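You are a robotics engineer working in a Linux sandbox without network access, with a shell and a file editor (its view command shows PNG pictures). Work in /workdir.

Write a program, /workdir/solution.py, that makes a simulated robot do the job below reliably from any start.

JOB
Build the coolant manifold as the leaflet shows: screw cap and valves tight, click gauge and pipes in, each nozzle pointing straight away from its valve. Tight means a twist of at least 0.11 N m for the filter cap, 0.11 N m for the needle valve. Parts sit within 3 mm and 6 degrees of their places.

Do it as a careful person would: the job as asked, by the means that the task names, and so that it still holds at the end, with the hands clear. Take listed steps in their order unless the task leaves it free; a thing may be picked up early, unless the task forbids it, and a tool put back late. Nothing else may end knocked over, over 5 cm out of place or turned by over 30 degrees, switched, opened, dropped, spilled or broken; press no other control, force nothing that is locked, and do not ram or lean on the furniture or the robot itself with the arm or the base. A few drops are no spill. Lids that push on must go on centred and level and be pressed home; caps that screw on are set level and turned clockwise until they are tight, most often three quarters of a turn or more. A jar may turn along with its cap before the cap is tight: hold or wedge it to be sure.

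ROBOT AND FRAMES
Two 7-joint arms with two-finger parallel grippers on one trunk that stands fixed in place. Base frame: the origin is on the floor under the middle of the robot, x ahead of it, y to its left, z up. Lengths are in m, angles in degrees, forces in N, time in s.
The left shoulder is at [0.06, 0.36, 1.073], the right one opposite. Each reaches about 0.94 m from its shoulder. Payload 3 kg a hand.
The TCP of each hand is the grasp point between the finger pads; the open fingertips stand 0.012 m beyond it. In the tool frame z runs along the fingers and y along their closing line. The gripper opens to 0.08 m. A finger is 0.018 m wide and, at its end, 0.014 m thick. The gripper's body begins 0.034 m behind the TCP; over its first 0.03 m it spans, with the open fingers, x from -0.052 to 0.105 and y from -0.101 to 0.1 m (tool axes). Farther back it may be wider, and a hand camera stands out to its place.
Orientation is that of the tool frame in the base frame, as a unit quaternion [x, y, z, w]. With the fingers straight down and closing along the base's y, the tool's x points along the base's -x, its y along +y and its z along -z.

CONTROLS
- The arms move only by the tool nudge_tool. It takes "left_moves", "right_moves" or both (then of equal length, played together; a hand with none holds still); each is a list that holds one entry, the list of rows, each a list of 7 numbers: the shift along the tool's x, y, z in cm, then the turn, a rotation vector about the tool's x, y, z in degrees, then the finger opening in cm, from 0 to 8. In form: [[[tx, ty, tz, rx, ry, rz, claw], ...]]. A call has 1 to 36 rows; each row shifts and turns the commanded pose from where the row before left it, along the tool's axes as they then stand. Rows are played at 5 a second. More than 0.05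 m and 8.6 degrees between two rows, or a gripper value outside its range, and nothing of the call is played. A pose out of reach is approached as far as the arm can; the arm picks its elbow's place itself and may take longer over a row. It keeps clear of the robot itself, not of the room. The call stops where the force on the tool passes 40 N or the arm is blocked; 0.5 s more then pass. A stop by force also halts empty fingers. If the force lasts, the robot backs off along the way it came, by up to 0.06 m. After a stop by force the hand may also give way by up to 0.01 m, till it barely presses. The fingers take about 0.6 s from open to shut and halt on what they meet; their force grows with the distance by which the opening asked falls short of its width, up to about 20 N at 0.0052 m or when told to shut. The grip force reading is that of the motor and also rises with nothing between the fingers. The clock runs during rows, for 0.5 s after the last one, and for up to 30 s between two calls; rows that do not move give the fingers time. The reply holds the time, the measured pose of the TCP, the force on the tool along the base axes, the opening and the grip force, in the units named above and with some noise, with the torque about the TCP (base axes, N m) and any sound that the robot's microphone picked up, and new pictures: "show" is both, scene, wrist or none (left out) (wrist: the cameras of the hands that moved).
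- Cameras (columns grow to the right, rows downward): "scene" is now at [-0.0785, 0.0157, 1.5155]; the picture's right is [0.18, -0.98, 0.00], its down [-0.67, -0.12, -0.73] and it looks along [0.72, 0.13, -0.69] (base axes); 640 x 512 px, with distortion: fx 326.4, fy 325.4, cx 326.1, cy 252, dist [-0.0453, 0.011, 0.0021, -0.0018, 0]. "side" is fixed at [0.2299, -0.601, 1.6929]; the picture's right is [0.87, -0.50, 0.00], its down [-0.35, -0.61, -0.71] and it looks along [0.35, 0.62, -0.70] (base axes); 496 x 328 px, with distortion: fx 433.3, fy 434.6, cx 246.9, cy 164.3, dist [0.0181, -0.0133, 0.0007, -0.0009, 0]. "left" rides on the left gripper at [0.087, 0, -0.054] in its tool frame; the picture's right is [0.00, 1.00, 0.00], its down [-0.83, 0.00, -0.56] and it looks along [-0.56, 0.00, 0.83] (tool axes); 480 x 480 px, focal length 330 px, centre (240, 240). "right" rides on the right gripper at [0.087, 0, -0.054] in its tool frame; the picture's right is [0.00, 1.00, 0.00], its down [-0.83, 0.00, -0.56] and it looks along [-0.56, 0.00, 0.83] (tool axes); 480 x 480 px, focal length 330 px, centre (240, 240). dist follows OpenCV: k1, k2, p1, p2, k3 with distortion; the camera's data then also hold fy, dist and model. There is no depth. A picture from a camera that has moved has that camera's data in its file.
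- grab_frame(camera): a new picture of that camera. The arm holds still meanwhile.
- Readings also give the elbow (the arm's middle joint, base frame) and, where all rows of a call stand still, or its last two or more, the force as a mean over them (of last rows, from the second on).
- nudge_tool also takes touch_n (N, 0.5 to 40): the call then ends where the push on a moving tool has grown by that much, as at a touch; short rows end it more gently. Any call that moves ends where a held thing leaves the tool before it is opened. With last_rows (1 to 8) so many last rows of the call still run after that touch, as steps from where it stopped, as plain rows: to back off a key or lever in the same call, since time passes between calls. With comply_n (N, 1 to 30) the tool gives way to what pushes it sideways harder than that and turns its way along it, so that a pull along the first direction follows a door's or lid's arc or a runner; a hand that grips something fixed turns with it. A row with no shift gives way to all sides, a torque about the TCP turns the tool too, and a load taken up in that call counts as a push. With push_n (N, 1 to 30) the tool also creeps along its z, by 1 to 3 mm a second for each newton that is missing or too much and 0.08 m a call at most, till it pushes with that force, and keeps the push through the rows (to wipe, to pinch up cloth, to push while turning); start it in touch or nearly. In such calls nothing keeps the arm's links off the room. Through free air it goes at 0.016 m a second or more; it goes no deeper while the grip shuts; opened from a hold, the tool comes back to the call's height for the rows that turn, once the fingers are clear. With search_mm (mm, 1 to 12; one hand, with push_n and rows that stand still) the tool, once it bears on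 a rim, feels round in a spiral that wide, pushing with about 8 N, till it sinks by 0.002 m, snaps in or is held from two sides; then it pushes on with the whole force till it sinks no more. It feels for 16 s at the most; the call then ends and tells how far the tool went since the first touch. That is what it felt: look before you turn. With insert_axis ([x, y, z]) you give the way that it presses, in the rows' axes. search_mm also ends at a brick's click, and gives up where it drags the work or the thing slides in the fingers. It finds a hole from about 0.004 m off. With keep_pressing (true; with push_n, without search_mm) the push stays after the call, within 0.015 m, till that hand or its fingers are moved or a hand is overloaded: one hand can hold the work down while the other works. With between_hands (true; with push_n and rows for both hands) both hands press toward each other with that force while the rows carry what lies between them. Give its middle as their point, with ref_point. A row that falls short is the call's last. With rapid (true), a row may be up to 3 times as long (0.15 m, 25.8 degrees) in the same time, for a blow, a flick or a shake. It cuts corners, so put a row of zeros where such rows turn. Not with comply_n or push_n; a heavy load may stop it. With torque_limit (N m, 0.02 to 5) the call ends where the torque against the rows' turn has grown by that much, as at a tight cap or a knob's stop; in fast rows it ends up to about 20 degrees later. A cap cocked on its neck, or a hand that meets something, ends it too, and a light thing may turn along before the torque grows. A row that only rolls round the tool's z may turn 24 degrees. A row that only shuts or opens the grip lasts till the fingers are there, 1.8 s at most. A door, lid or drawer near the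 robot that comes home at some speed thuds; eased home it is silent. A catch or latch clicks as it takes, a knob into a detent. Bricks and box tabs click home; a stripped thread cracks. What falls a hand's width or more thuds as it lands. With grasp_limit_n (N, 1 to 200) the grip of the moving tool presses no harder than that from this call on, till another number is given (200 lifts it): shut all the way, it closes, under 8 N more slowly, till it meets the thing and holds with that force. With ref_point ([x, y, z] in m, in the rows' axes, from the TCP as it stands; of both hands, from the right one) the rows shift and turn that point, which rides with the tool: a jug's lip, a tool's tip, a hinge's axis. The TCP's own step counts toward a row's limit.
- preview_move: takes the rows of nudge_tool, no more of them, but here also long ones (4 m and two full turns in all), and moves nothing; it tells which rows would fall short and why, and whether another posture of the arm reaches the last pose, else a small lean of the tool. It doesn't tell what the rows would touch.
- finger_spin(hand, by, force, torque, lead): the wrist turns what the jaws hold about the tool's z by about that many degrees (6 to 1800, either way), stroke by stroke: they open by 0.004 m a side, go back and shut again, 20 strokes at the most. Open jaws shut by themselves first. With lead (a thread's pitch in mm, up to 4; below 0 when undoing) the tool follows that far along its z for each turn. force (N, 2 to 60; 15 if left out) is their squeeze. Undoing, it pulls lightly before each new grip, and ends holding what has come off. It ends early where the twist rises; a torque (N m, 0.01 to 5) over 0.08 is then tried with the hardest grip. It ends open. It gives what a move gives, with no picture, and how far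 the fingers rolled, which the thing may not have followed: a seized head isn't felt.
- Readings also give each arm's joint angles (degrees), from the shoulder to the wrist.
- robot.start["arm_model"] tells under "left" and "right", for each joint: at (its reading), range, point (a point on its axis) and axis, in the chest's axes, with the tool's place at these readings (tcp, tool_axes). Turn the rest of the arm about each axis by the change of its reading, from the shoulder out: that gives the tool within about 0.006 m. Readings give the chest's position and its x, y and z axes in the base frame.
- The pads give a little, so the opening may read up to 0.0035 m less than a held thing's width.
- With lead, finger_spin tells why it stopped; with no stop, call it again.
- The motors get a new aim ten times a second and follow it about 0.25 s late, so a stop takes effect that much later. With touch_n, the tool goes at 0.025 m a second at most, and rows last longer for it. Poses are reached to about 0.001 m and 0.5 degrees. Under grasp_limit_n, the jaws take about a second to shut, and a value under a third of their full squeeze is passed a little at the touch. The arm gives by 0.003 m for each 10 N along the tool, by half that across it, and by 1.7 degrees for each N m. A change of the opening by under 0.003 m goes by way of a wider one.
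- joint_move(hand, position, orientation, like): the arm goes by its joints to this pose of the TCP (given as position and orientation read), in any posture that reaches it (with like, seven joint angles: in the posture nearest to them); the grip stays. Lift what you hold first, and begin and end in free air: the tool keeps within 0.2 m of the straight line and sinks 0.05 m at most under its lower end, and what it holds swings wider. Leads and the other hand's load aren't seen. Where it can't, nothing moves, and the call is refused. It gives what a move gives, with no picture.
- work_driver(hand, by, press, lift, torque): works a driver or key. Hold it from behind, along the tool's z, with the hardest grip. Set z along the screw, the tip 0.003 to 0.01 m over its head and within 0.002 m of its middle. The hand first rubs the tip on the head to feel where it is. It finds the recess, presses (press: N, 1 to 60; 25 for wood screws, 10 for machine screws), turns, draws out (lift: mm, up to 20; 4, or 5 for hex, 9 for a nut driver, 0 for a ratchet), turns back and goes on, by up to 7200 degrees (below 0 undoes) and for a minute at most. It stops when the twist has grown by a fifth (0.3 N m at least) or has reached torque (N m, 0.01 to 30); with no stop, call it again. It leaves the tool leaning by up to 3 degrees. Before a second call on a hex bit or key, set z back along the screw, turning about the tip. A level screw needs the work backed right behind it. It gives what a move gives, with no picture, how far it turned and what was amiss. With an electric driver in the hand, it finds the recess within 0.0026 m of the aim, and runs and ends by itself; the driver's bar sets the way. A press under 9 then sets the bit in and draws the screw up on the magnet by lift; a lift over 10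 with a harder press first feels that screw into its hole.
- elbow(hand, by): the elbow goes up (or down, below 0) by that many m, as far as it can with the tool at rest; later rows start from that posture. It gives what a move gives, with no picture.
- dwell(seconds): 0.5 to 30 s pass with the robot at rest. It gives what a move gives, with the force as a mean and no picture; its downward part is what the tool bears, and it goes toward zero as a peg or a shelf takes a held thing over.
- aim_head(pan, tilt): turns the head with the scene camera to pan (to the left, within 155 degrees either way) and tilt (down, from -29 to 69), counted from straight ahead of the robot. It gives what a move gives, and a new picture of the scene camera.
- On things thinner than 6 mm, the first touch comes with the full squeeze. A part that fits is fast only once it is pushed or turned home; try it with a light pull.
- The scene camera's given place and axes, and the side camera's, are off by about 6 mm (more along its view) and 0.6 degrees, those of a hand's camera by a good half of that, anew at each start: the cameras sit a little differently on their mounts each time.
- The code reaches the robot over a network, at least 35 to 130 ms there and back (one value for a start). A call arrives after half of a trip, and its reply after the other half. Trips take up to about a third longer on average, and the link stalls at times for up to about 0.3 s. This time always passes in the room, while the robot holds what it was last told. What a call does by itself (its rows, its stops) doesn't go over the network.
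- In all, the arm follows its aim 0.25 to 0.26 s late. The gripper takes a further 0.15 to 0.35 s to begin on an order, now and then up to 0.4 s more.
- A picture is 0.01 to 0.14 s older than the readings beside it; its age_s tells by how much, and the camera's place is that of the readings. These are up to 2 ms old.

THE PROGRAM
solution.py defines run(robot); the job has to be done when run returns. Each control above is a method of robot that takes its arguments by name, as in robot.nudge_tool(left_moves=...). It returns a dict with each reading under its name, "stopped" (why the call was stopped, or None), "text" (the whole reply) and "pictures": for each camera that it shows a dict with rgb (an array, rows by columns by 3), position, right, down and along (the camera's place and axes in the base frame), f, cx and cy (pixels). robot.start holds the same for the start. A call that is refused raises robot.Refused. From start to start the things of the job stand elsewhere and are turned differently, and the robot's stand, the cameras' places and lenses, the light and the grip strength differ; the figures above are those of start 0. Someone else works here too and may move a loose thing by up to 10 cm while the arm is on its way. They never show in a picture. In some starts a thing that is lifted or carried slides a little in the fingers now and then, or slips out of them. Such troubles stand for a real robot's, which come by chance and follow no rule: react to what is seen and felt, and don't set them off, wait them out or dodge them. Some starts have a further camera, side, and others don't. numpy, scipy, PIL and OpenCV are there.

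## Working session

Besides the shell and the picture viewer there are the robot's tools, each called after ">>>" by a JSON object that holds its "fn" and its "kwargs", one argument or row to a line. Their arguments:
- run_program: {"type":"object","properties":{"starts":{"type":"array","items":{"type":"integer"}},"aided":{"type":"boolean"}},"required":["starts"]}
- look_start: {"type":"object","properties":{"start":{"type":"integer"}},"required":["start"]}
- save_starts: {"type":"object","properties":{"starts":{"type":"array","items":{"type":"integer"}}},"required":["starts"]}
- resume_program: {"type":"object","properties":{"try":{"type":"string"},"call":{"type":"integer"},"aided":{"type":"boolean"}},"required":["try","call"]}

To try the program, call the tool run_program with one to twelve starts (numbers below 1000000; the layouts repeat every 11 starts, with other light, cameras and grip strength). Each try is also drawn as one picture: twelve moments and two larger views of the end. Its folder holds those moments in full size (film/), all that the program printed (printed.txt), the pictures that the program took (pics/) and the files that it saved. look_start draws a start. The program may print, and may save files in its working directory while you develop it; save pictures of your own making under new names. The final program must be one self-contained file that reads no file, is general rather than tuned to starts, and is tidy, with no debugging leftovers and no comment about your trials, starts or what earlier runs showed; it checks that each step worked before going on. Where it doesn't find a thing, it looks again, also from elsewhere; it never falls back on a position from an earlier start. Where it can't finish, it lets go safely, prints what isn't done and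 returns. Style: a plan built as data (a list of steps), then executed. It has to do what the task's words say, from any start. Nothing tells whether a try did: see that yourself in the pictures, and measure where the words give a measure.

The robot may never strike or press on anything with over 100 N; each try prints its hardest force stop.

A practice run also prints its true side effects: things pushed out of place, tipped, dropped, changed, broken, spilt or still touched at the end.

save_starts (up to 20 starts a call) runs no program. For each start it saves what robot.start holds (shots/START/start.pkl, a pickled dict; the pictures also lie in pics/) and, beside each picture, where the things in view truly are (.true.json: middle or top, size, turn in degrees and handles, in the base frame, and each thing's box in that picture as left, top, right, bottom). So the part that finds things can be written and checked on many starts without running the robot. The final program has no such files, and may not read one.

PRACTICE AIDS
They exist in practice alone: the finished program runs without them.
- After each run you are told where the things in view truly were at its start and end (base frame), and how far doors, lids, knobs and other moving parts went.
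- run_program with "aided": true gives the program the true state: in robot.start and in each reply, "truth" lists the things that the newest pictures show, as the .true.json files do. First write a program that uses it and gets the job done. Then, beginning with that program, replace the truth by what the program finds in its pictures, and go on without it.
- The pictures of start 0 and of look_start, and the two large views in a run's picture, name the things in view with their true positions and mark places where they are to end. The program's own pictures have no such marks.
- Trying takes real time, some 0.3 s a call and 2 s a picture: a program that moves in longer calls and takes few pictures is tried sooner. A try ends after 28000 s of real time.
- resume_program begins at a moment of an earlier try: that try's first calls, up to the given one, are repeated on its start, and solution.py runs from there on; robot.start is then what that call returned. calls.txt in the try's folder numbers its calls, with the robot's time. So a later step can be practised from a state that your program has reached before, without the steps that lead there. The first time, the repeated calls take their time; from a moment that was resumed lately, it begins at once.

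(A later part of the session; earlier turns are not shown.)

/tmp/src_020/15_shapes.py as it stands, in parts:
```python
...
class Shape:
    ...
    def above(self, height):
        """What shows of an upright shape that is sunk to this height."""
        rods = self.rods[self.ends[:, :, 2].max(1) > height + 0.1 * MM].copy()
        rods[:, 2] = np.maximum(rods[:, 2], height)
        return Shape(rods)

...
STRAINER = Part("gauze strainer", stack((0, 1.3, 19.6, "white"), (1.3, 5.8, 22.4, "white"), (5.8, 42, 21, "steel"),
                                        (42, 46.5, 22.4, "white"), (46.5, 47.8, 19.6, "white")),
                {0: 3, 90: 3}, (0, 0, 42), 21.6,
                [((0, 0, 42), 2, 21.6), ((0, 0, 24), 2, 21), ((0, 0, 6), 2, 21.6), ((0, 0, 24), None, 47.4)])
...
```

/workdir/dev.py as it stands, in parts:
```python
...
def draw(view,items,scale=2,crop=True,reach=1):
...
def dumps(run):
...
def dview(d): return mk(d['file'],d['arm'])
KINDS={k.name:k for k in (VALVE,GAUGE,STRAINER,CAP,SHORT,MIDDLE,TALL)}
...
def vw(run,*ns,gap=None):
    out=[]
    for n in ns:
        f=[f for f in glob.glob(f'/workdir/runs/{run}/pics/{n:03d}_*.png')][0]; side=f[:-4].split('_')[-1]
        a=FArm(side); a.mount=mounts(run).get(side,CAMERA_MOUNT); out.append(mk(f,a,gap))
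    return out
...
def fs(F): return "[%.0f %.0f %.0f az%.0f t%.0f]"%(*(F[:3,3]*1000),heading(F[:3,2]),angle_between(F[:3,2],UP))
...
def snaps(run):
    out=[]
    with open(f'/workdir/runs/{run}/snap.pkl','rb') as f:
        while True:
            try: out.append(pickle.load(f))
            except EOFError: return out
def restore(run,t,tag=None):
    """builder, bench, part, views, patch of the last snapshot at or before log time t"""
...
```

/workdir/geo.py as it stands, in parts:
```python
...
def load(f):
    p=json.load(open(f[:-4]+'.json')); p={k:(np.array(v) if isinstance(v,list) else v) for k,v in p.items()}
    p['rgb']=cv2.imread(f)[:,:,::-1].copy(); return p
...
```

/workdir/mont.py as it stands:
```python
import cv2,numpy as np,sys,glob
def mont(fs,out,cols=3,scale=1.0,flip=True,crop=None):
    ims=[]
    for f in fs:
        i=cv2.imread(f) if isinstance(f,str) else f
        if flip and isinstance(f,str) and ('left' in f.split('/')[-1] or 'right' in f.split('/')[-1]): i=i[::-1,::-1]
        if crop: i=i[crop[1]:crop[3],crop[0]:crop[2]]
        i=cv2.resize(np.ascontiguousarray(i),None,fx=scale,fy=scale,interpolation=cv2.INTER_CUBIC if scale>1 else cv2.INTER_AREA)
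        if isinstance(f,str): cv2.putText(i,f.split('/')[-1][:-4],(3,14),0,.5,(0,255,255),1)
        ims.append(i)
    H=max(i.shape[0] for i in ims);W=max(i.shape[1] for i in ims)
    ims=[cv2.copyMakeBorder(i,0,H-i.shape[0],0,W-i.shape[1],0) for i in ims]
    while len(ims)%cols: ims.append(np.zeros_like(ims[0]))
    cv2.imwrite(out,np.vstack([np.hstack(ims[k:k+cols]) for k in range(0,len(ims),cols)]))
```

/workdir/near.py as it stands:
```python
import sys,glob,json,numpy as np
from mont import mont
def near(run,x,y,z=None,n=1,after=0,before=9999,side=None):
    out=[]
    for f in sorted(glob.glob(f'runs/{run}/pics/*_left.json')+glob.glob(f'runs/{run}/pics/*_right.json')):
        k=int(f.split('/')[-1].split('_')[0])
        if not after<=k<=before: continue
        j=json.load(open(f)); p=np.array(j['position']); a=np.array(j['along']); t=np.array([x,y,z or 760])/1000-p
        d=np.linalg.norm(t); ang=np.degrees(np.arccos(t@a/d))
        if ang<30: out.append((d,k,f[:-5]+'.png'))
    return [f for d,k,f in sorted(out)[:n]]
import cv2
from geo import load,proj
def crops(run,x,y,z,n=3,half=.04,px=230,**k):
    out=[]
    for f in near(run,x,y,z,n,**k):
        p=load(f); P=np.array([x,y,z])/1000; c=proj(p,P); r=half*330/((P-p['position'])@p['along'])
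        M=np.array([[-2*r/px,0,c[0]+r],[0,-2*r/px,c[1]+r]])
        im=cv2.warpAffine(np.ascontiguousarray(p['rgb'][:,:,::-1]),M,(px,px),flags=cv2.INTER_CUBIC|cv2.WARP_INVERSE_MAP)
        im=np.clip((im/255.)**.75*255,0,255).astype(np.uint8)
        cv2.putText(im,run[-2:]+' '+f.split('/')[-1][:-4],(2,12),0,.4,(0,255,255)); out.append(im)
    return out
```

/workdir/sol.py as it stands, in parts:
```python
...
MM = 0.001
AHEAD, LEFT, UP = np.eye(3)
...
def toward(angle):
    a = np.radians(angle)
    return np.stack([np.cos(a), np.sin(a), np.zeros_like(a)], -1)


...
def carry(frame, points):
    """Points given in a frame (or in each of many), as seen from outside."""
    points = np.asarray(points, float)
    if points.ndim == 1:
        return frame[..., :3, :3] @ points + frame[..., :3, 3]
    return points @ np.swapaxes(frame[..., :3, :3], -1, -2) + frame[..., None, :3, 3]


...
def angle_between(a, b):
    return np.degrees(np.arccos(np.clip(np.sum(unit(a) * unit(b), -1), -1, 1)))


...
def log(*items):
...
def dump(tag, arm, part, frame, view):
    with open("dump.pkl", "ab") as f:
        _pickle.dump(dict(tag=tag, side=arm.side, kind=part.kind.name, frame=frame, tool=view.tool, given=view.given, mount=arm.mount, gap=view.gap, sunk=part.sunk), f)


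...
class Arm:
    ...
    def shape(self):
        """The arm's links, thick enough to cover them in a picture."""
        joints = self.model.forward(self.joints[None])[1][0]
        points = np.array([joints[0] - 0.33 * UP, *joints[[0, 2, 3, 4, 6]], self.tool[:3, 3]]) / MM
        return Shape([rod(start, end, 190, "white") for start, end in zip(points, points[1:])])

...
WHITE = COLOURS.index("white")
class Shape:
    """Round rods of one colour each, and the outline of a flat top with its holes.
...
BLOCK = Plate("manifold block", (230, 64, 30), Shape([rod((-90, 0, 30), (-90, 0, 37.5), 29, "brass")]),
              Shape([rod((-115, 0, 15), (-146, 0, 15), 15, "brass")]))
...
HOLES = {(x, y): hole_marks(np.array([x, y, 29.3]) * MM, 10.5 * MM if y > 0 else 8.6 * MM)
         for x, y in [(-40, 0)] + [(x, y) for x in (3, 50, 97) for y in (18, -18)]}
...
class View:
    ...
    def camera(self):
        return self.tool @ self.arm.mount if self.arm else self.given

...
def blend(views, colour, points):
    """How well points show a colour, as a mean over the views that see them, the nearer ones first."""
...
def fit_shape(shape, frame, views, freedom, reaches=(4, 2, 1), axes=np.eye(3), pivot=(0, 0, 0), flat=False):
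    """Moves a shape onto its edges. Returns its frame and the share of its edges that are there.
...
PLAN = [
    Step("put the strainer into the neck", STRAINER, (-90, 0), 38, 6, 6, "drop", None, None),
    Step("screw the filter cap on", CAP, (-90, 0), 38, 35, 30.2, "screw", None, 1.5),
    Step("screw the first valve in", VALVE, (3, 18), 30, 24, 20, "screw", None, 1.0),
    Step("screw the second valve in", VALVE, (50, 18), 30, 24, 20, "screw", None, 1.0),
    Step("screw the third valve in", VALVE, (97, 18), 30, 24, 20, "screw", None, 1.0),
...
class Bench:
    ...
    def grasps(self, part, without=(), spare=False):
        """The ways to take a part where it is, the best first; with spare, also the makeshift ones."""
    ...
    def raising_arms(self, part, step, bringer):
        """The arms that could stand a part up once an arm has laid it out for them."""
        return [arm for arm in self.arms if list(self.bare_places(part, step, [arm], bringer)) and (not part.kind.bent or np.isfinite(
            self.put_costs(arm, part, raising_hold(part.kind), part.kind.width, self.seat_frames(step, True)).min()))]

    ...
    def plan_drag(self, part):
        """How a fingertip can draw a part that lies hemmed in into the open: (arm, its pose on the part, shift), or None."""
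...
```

View /tmp/a.png

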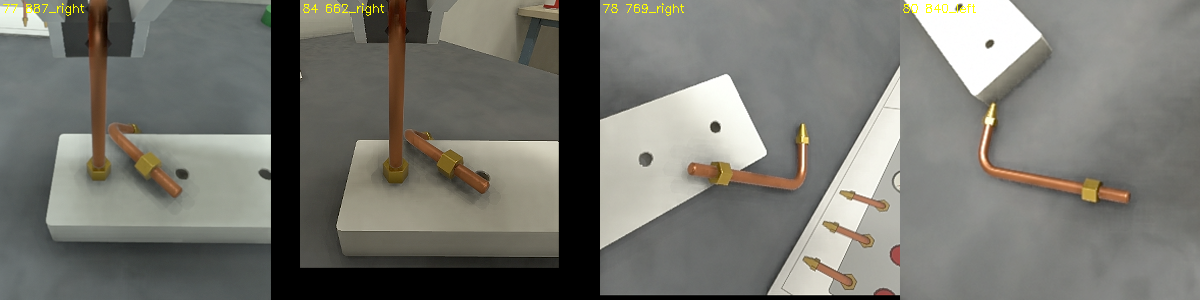

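```bash
cd /workdir; cat > t8.py <<'E'
from dev import *
sol.log=lambda *a:None
for s,t,k in ((77,1900,6),(84,1800,6),(78,2560,8),(78,2900,8),(80,2100,8),(82,1360,6)):
    B,b,p,V,pa=restore('020_start%d'%s,t,'take'); G=b.grasps(p,spare=True); d=b.plan_drag(p)
    print(s,fs(p.frame),len(G),[(g.arm.side,round(g.cost,1)) for g in G[:2]],[[a.side for a in b.raising_arms(p,PLAN[k],x)] for x in b.arms],d and (d[0].side,fs(d[1]),(d[2]*1000).round()))
E
OMP_NUM_THREADS=1 python t8.py; grep -B7 -A12 -m1 " off .* 1[0-9][0-9]$" runs/020_start74/log.txt | grep -v " go \| block " | cut -c1-120; grep -h "check" runs/0{16,19,20}*/log.txt | awk '{print $3}' | sort -n | awk '$1>0.2' | head -30 | tr '\n' ' '
```

```text
77 [789 -157 774 az48 t89] 0 [] [['left'], ['left']] None
84 [771 -165 774 az6 t89] 0 [] [['left'], []] None
78 [895 -28 746 az-19 t0] 48 [('right', np.float64(4.1)), ('right', np.float64(4.2))] [['left', 'right'], ['left', 'right']] None
78 [906 -68 785 az49 t111] 0 [] [['left', 'right'], ['left', 'right']] None
80 [829 -11 749 az18 t93] 0 [] [['left'], ['right']] ('left', '[832 -7 767 az-15 t155]', array([ 0., 60.,  0.]))
82 [646 -481 755 az-131 t101] 0 [] [[], ['right']] ('right', '[581 -517 766 az0 t180]', array([ 16., -58.,   0.]))
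 238 down 14
 242 press None [-2.89, -0.92, 5.27] 
 242 in 5.85 
 249 check 0.588 [692.1 147.5 744.9 y-0.1 t0.0] [692.1 147.2 746.0 y-0.1 t0.0]
 249 off -0.00109 105
 249 Done: put the strainer into the neck
 254 elbow [25.0, 52.0, 21.0, 72.0, -20.0, 59.0, -126.0] 196
 256 ELBOW [34.0, 51.0, 9.0, 72.0, -8.0, 57.0, -132.0] None 197
 257 filter cap 0.823 [631.4 -124.6 740.0 y0.0 t0.0] [631.6 -124.4 740.0 y0.0 t0.0]
 261 filter cap 0.854 [631.4 -124.5 740.0 y0.0 t0.0] [631.4 -124.6 740.0 y0.0 t0.0]
 261 grasp 0.042 left 0 True 0.0376
 264 feel None [0.6, 0.4, -0.3]
 271 closed 0.719 0.0387 24.3 [-0.5, -0.2, -0.1] 0.0195
0.256 0.309 0.348 0.394 0.422 0.43 0.439 0.452 0.457 0.458 0.458 0.465 0.465 0.467 0.472 0.479 0.482 0.482 0.482 0.484 0.486 0.494 0.496 0.504 0.505 0.506 0.508 0.512 0.515 0.516 
```

```bash
cd /workdir; sed -n '/DROPPED short/,/Done: click the short/p' runs/020_start74/log.txt | grep -v " go \| block \|ELBOW\|elbow\|feel None" | sed -n '/grasp/,$p' | cut -c1-110 | head -32; cat > t8.py <<'E'
from dev import *
import re,collections
Q=collections.defaultdict(list); ims=[]
for run in sorted(glob.glob('runs/0[12][069]_start*')):
    try: q=[float(l.split()[2]) for l in open(run+'/log.txt') if l.split()[1]=='check']; D=[]
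    except Exception: continue
    with open(run+'/dump.pkl','rb') as f:
        while True:
            try: d=pickle.load(f)
            except EOFError: break
            if d['tag']=='check': D.append(d)
    for i,(a,d) in enumerate(zip(q,D)): Q[d['kind']].append((a,run[5:],i))
for k,v in Q.items(): v.sort(); print(k,len(v),[(a,r[-2:]) for a,r,i in v if a>.2][:7], v[len(v)//2][0])
for a,run,i in [x for x in Q['gauze strainer'] if x[0]>.2][:5]:
    d=[d for d in dumps('runs/'+run) if d['tag']=='check'][i]; v=dview(d)
    ims.append(cv2.resize(draw(v,[(STRAINER.shape.above(d['sunk']),d['frame'])],4),(220,220)))
mont(ims,'/tmp/a.png',5,flip=False)
E
OMP_NUM_THREADS=1 python t8.py; grep -A3 "^STRAINER\|^GAUGE\|^VALVE =" src/15_shapes.py
```

```text
1179 grasp 6.68 right 14.4 False 0.0072
1194 closed 0.624 0.0067 23.8 [3.7, -1.8, -0.2] 4.79
1202 set down [569.3 -366.1 751.9 y-92.7 t93.9]
1223 held 0.665 0.624 [0.9, -0.2, -0.5] 0.222
1231 feel stopped in row 12 (r [0.6, 0.5, 0.3]
1254 noblock 0
1272 short nozzle pipe 0.0391 [761.1 -174.1 745.8 y49.6 t0.0] None
1272 middle nozzle pipe 0.717 [733.8 -218.2 746.6 y-23.4 t0.2] [733.7 -218.1 746.8 y-23.4 t0.2]
1272 tall nozzle pipe 0.757 [802.5 -132.2 746.4 y-38.8 t0.1] [802.3 -132.1 746.4 y-38.6 t0.1]
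1287 short nozzle pipe 0.612 [570.7 -365.7 749.3 y-94.6 t93.0] None
1309 short nozzle pipe 0.71 [571.3 -365.9 750.8 y-94.4 t95.8] [570.7 -365.7 749.3 y-94.6 t93.0]
1319 short nozzle pipe 0.696 [571.1 -365.8 751.3 y-94.3 t96.3] [571.3 -365.9 750.8 y-94.4 t95.8]
1319 grasp 2.5 right 48.3 False 0.0072
1329 closed 0.747 0.0067 23.9 [-0.3, 0.5, -2.1] 1.08
1353 held 0.714 0.747 [0.6, -0.2, -0.1] 0.55
1362 feel stopped in row 10 (r [0.3, 0.2, 0.6]
1362 hop (0, 0) 29.8 [-0.1, -0.1] [0.0, 0.0]
1368 held 0.611 0.747 [0.5, 0.0, 0.4] 0.22
1375 feel stopped in row 4 (ri [0.4, 0.4, -0.2]
1375 hop (1.6, 0) 29.8 [2.4, 0.6] [1.6, -0.0]
1382 held 0.598 0.747 [0.5, -0.1, -0.2] 1.13
1390 feel stopped in row 6 (ri [-0.9, -0.8, 0.2]
1390 hop (-1.6, 0) 30.4 [-2.4, -0.5] [-1.6, 0.0]
1394 held 0.612 0.747 [-0.2, -0.1, 0.0] 0.311
1403 feel stopped in row 8 (ri [-0.4, 0.3, 1.6]
1403 hop (0.8, 1.4) 30.2 [0.4, 1.2] [0.8, 1.4]
1407 held 0.619 0.747 [1.1, -0.1, -0.1] 1.47
1411 feel stopped in row 7 (ri [0.2, 0.4, 0.7]
1411 hop (-0.8, -1.4) 30.1 [-0.8, -1.3] [-0.8, -1.4]
1415 held 0.605 0.747 [-1.0, -0.1, 0.3] 1.96
1423 feel stopped in row 6 (ri [-0.2, -0.2, 0.4]
1423 hop (-0.8, 1.4) 30.2 [-0.2, 1.3] [-0.8, 1.4]
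gauze strainer 47 [(0.348, '81'), (0.422, '71'), (0.457, '34'), (0.465, '78'), (0.467, '34'), (0.479, '34'), (0.482, '34')] 0.609
filter cap 37 [(0.439, '42'), (0.4854, 't6'), (0.515, '81'), (0.562, '34'), (0.563, '41'), (0.591, '70'), (0.61, '42')] 0.702
needle valve 118 [(0.465, '43'), (0.484, '34'), (0.523, '34'), (0.537, '69'), (0.542, '77'), (0.543, '65'), (0.554, '65')] 0.713
pressure gauge 44 [(0.482, '42'), (0.486, '76'), (0.496, '41'), (0.505, '75'), (0.512, '78'), (0.517, '68'), (0.518, '36')] 0.546
short nozzle pipe 39 [(0.256, '75'), (0.482, '74'), (0.527, '79'), (0.534, '76'), (0.537, '41'), (0.54, '74'), (0.551, '74')] 0.634
middle nozzle pipe 39 [(0.309, '74'), (0.43, '76'), (0.452, '76'), (0.472, '75'), (0.522, '41'), (0.522, '78'), (0.529, '77')] 0.67
tall nozzle pipe 30 [(0.394, '76'), (0.458, '74'), (0.458, '77'), (0.504, '75'), (0.54, '75'), (0.564, '81'), (0.582, '77')] 0.636
VALVE = Part("needle valve", stack((0, 11, 9.6, "brass"), (11, 19.2, 16.8, "brass"), (19.2, 23.8, 7, "steel"),
                                   (23.8, 35.9, 21.4, "red"), (35.9, 36.8, 18.8, "red")),
             {0: 3, 82: 3, 180: 3}, (0, 0, 27.5), 20.1,
             [((0, 0, 27.5), 2, 20.1), ((0, 0, 11), 2, 15.6), ((0, 0, 18.4), None, 36.3)])
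GAUGE = Part("pressure gauge", stack((0, 1.7, 5, "brass"), (1.7, 13.5, 6.6, "brass"), (13.5, 35, 15.4, "brass"),
                                     (35, 50.6, 39.8, "steel"), (50.6, 51.9, 38.4, "white")),
             {0: 4, 64: 2, 90: 2, 180: 2}, (0, 0, 42.5), 39.2,
             [((0, 0, 42.5), 2, 39.2), ((0, 0, 20), 2, 14.4), ((0, 0, 26), None, 50)])
STRAINER = Part("gauze strainer", stack((0, 1.3, 19.6, "white"), (1.3, 5.8, 22.4, "white"), (5.8, 42, 21, "steel"),
                                        (42, 46.5, 22.4, "white"), (46.5, 47.8, 19.6, "white")),
                {0: 3, 90: 3}, (0, 0, 42), 21.6,
                [((0, 0, 42), 2, 21.6), ((0, 0, 24), 2, 21), ((0, 0, 6), 2, 21.6), ((0, 0, 24), None, 47.4)])
```

View /tmp/a.png

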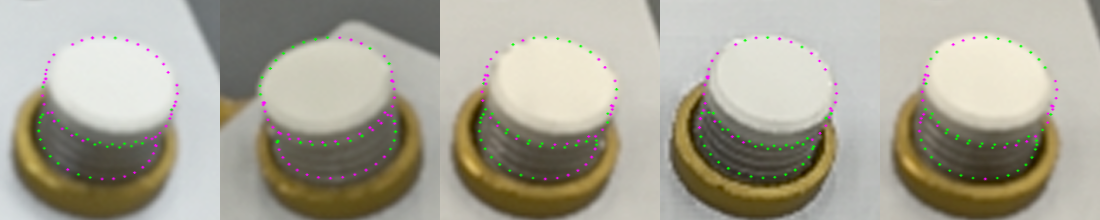

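```bash
cd /workdir; sed -n '/1423 hop/,/Done: click the short/p' runs/020_start74/log.txt | grep -v " go \| block \|ELBOW\|elbow\|feel None\|held\|feel stop" | cut -c1-120 | head -20; cat > t8.py <<'E'
from dev import *
import collections
Q=collections.defaultdict(list)
for run in sorted(glob.glob('runs/019_start*'))+sorted(glob.glob('runs/020_start*')):
    D=[d for d in dumps(run) if d['tag']=='check']
    S=[d for d in D if 'strainer' in d['kind']][:1]
    for d in S:
        n=int(d['file'].split('/')[-1].split('_')[0]); from near import near
        for f in near(run[5:],*(d['frame'][:3,3]*1000+[0,0,40]),6,before=n-10):
            v=vw(run[5:],int(f.split('/')[-1].split('_')[0]))[0]
            if fit_shape(BLOCK.shape+sum(HOLES.values(),Shape()),[s for s in snaps(run[5:]) if s['tag']=='put'][0]['block'],[v],[1,1,0,0,0,.3],(2,1))[1]>.6:
                Q['strainer'].append(fit_shape(STRAINER.shape.above(d['sunk']),d['frame'],[v],[.3,.3,4,0,0,0],(5,3,2,1,1))[1])
    for a,d in zip(D,D[1:]):
        if np.linalg.norm((a['frame']-d['frame'])[:3,3])>.01 and np.linalg.norm((a['frame']-d['frame'])[:3,3])<.15 and run[5:8]=='019':
            k=KINDS[d['kind']]; Q[d['kind']].append(fit_shape(k.shape.above(d['sunk']),d['frame'],[dview(a)],[.3,.3,4,0,0,10*k.bent],(5,3,2,1,1))[1])
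for k,v in Q.items(): print(k,len(v),np.sort(v)[::-1][:6].round(2))
E
OMP_NUM_THREADS=1 python t8.py
```

```text
1423 hop (-0.8, 1.4) 30.2 [-0.2, 1.3] [-0.8, 1.4]
1439 hop (0.8, -1.4) 29.7 [1.3, -2.6] [0.8, -1.4]
1453 hop (3.2, 0) 21.9 [2.4, -0.1] [3.2, -0.0]
1454 in 16.9 
1456 way out 0.015
1463 check 0.482 [619.1 -28.3 748.6 y54.2 t0.0] [619.0 -28.3 751.0 y57.9 t0.0]
1463 off -0.00841 -109
1475 short nozzle pipe 0.635 [619.2 -27.5 748.6 y53.8 t0.0] [619.1 -28.3 748.6 y54.2 t0.0]
1479 short nozzle pipe 0.659 [619.8 -27.6 748.6 y54.9 t0.1] [619.2 -27.5 748.6 y53.8 t0.0]
1479 grasp 0.437 right 4.97 True 0.0072
1488 closed 0.698 0.0073 24.5 [0.7, -0.0, 0.0] 0.0279
1498 check 0.54 [620.0 -27.3 748.0 y57.2 t0.1] [619.9 -27.3 748.6 y55.0 t0.1]
1498 off -0.00898 -106
1507 short nozzle pipe 0.65 [619.4 -26.9 748.0 y56.6 t0.1] [620.0 -27.3 748.0 y57.2 t0.1]
1512 short nozzle pipe 0.689 [620.2 -27.1 748.4 y57.5 t0.1] [619.4 -26.9 748.0 y56.6 t0.1]
1512 grasp 0.536 right 0.148 True 0.0072
1520 closed 0.714 0.0073 23.8 [0.6, 0.1, 0.0] 0.0204
1537 foot 0.572 [0.0, 0.2, -0.0]
1548 hop (0, 0) 27.6 [-0.1, -1.1] [-0.0, -0.2]
1557 hop (1.6, 0) 26.9 [1.0, -0.6] [1.6, -0.2]
strainer 82 [0.85 0.83 0.7  0.65 0.52 0.49]
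filter cap 9 [0. 0. 0. 0. 0. 0.]
needle valve 30 [0. 0. 0. 0. 0. 0.]
pressure gauge 10 [0.14 0.13 0.09 0.09 0.07 0.  ]
middle nozzle pipe 8 [0. 0. 0. 0. 0. 0.]
tall nozzle pipe 8 [0. 0. 0. 0. 0. 0.]
short nozzle pipe 7 [0. 0. 0. 0. 0. 0.]
```

```bash
cd /workdir; cat > t8.py <<'E'
from dev import *
from near import near
P=[];A=[]
def white(frame,v):
    disc=carry(frame,toward(np.arange(0,360,30.))[:,None]*np.array([[2],[5],[7.5]])*MM+STRAINER.box[1,2]*UP).reshape(-1,3)
    return np.percentile(blend([v],WHITE,disc),25)
for run in sorted(glob.glob('runs/019_start*'))+sorted(glob.glob('runs/020_start*')):
    D=dumps(run); d=[d for d in D if d['tag']=='check' and 'strainer' in d['kind']][0]
    n=[int(x['file'].split('/')[-1].split('_')[0]) for x in D if x['tag']=='closed'][0]
    P.append(white(d['frame'],dview(d)))
    blk=[s for s in snaps(run[5:]) if s['tag']=='put'][0]['block']
    for f in near(run[5:],*(d['frame'][:3,3]*1000+[0,0,40]),6,before=n):
        v=vw(run[5:],int(f.split('/')[-1].split('_')[0]))[0]
        if fit_shape(BLOCK.shape+sum(HOLES.values(),Shape()),blk,[v],[1,1,0,0,0,.3],(2,1))[1]>.6:
            A.append((round(white(d['frame'],v),2),int(angle_between(v.camera[:3,3]-d['frame'][:3,3]-.04*UP,UP))))
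print(np.sort(P).round(2)); print(len(A),[(float(a),b) for a,b in sorted(A)[::-1][:10]])
E
OMP_NUM_THREADS=1 python t8.py; sed -n '/2041 grasp/,/2226 grasp/p' runs/020_start82/log.txt | grep -v "joints\| block \|ELBOW\|elbow\|feel None" | cut -c1-135 | head -24; grep -n "40 N" runs/020_start82/log.txt | cut -c1-100
```

```text
[0.52 0.77 0.8  0.81 0.82 0.83 0.88 0.91 0.93 0.94 0.96 0.97 0.97 0.99
 1.   1.   1.   1.   1.   1.   1.   1.  ]
68 [(0.43, 46), (0.22, 51), (0.1, 48), (0.1, 3), (0.04, 52), (0.03, 52), (0.01, 50), (0.01, 47), (0.0, 57), (0.0, 57)]
2041 grasp 3.96 right 23.4 False 0.0072
2057 closed 0.627 0.0067 25 [4.2, -0.2, -1.5] 3.1
2060 go right [519.9 -439.3 847.4 y-105.3 t106.1] [786, 786, 858, 915, 949, 870, 878, 847] 43
2079 held 0.678 0.627 [0.8, 0.1, 2.2] 0.891
2100 hop (0, 0) 23.1 [0.7, -1.6] [0.0, 0.0]
2103 in 17.5 
2104 way out 0.015
2107 go right [535.6 -459.6 911.2 y-26.6 t168.0] [911] 1
2111 check 0 [517.6 -453.6 751.0 y162.0 t0.0] [517.6 -453.6 751.0 y162.0 t0.0]
2113 go right [571.7 -410.6 937.2 y92.4 t155.0] [937] 1
2121 go right [461.3 -485.3 949.2 y-131.2 t180.0] [949] 1
2126 go right [562.0 -496.9 937.5 y-56.8 t168.0] [937] 1
2133 go right [487.8 -642.6 1008.9 y64.6 t168.0] [1008] 1
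2141 go right [465.9 -758.9 996.5 y-85.7 t168.0] [996] 1
2150 short nozzle pipe 0.116 [427.2 -664.8 746.1 y49.9 t0.1] None
2150 middle nozzle pipe 0.309 [391.8 -729.7 745.9 y-53.3 t0.9] [391.6 -730.8 746.8 y-16.7 t0.5]
2150 tall nozzle pipe 0.185 [457.1 -630.0 745.9 y-45.9 t0.4] [449.9 -637.5 746.5 y-32.2 t0.7]
2154 short nozzle pipe 0.578 [457.0 -355.6 749.3 y145.1 t93.0] None
2156 go right [482.6 -343.9 887.3 y87.9 t155.0] [887] 1
2163 go right [487.7 -406.9 883.8 y-78.5 t155.0] [883] 1
2171 short nozzle pipe 0.667 [457.5 -356.4 752.4 y144.5 t97.6] [457.0 -355.6 749.3 y145.1 t93.0]
2172 go right [428.4 -398.2 811.5 y44.8 t120.2] [811] 1
2183 short nozzle pipe 0.677 [457.5 -356.6 752.6 y144.4 t97.7] [457.5 -356.4 752.4 y144.5 t97.6]
2183 grasp 3.8 right 59.8 False 0.0072
353:1384 press stopped in row 15 (right hand): the force on the tool passed its limit at 40 N (the r
```

```bash
cd /workdir && wc -l src/*.py && cat build.sh
```

```text
   110 src/00_head.py
    24 src/05_debug.py
   195 src/10_arm.py
   185 src/15_shapes.py
   389 src/20_view.py
    33 src/25_plan.py
   588 src/30_bench.py
   273 src/40_scout.py
   487 src/50_build.py
  2284 total
cat src/*.py > sol.py
```

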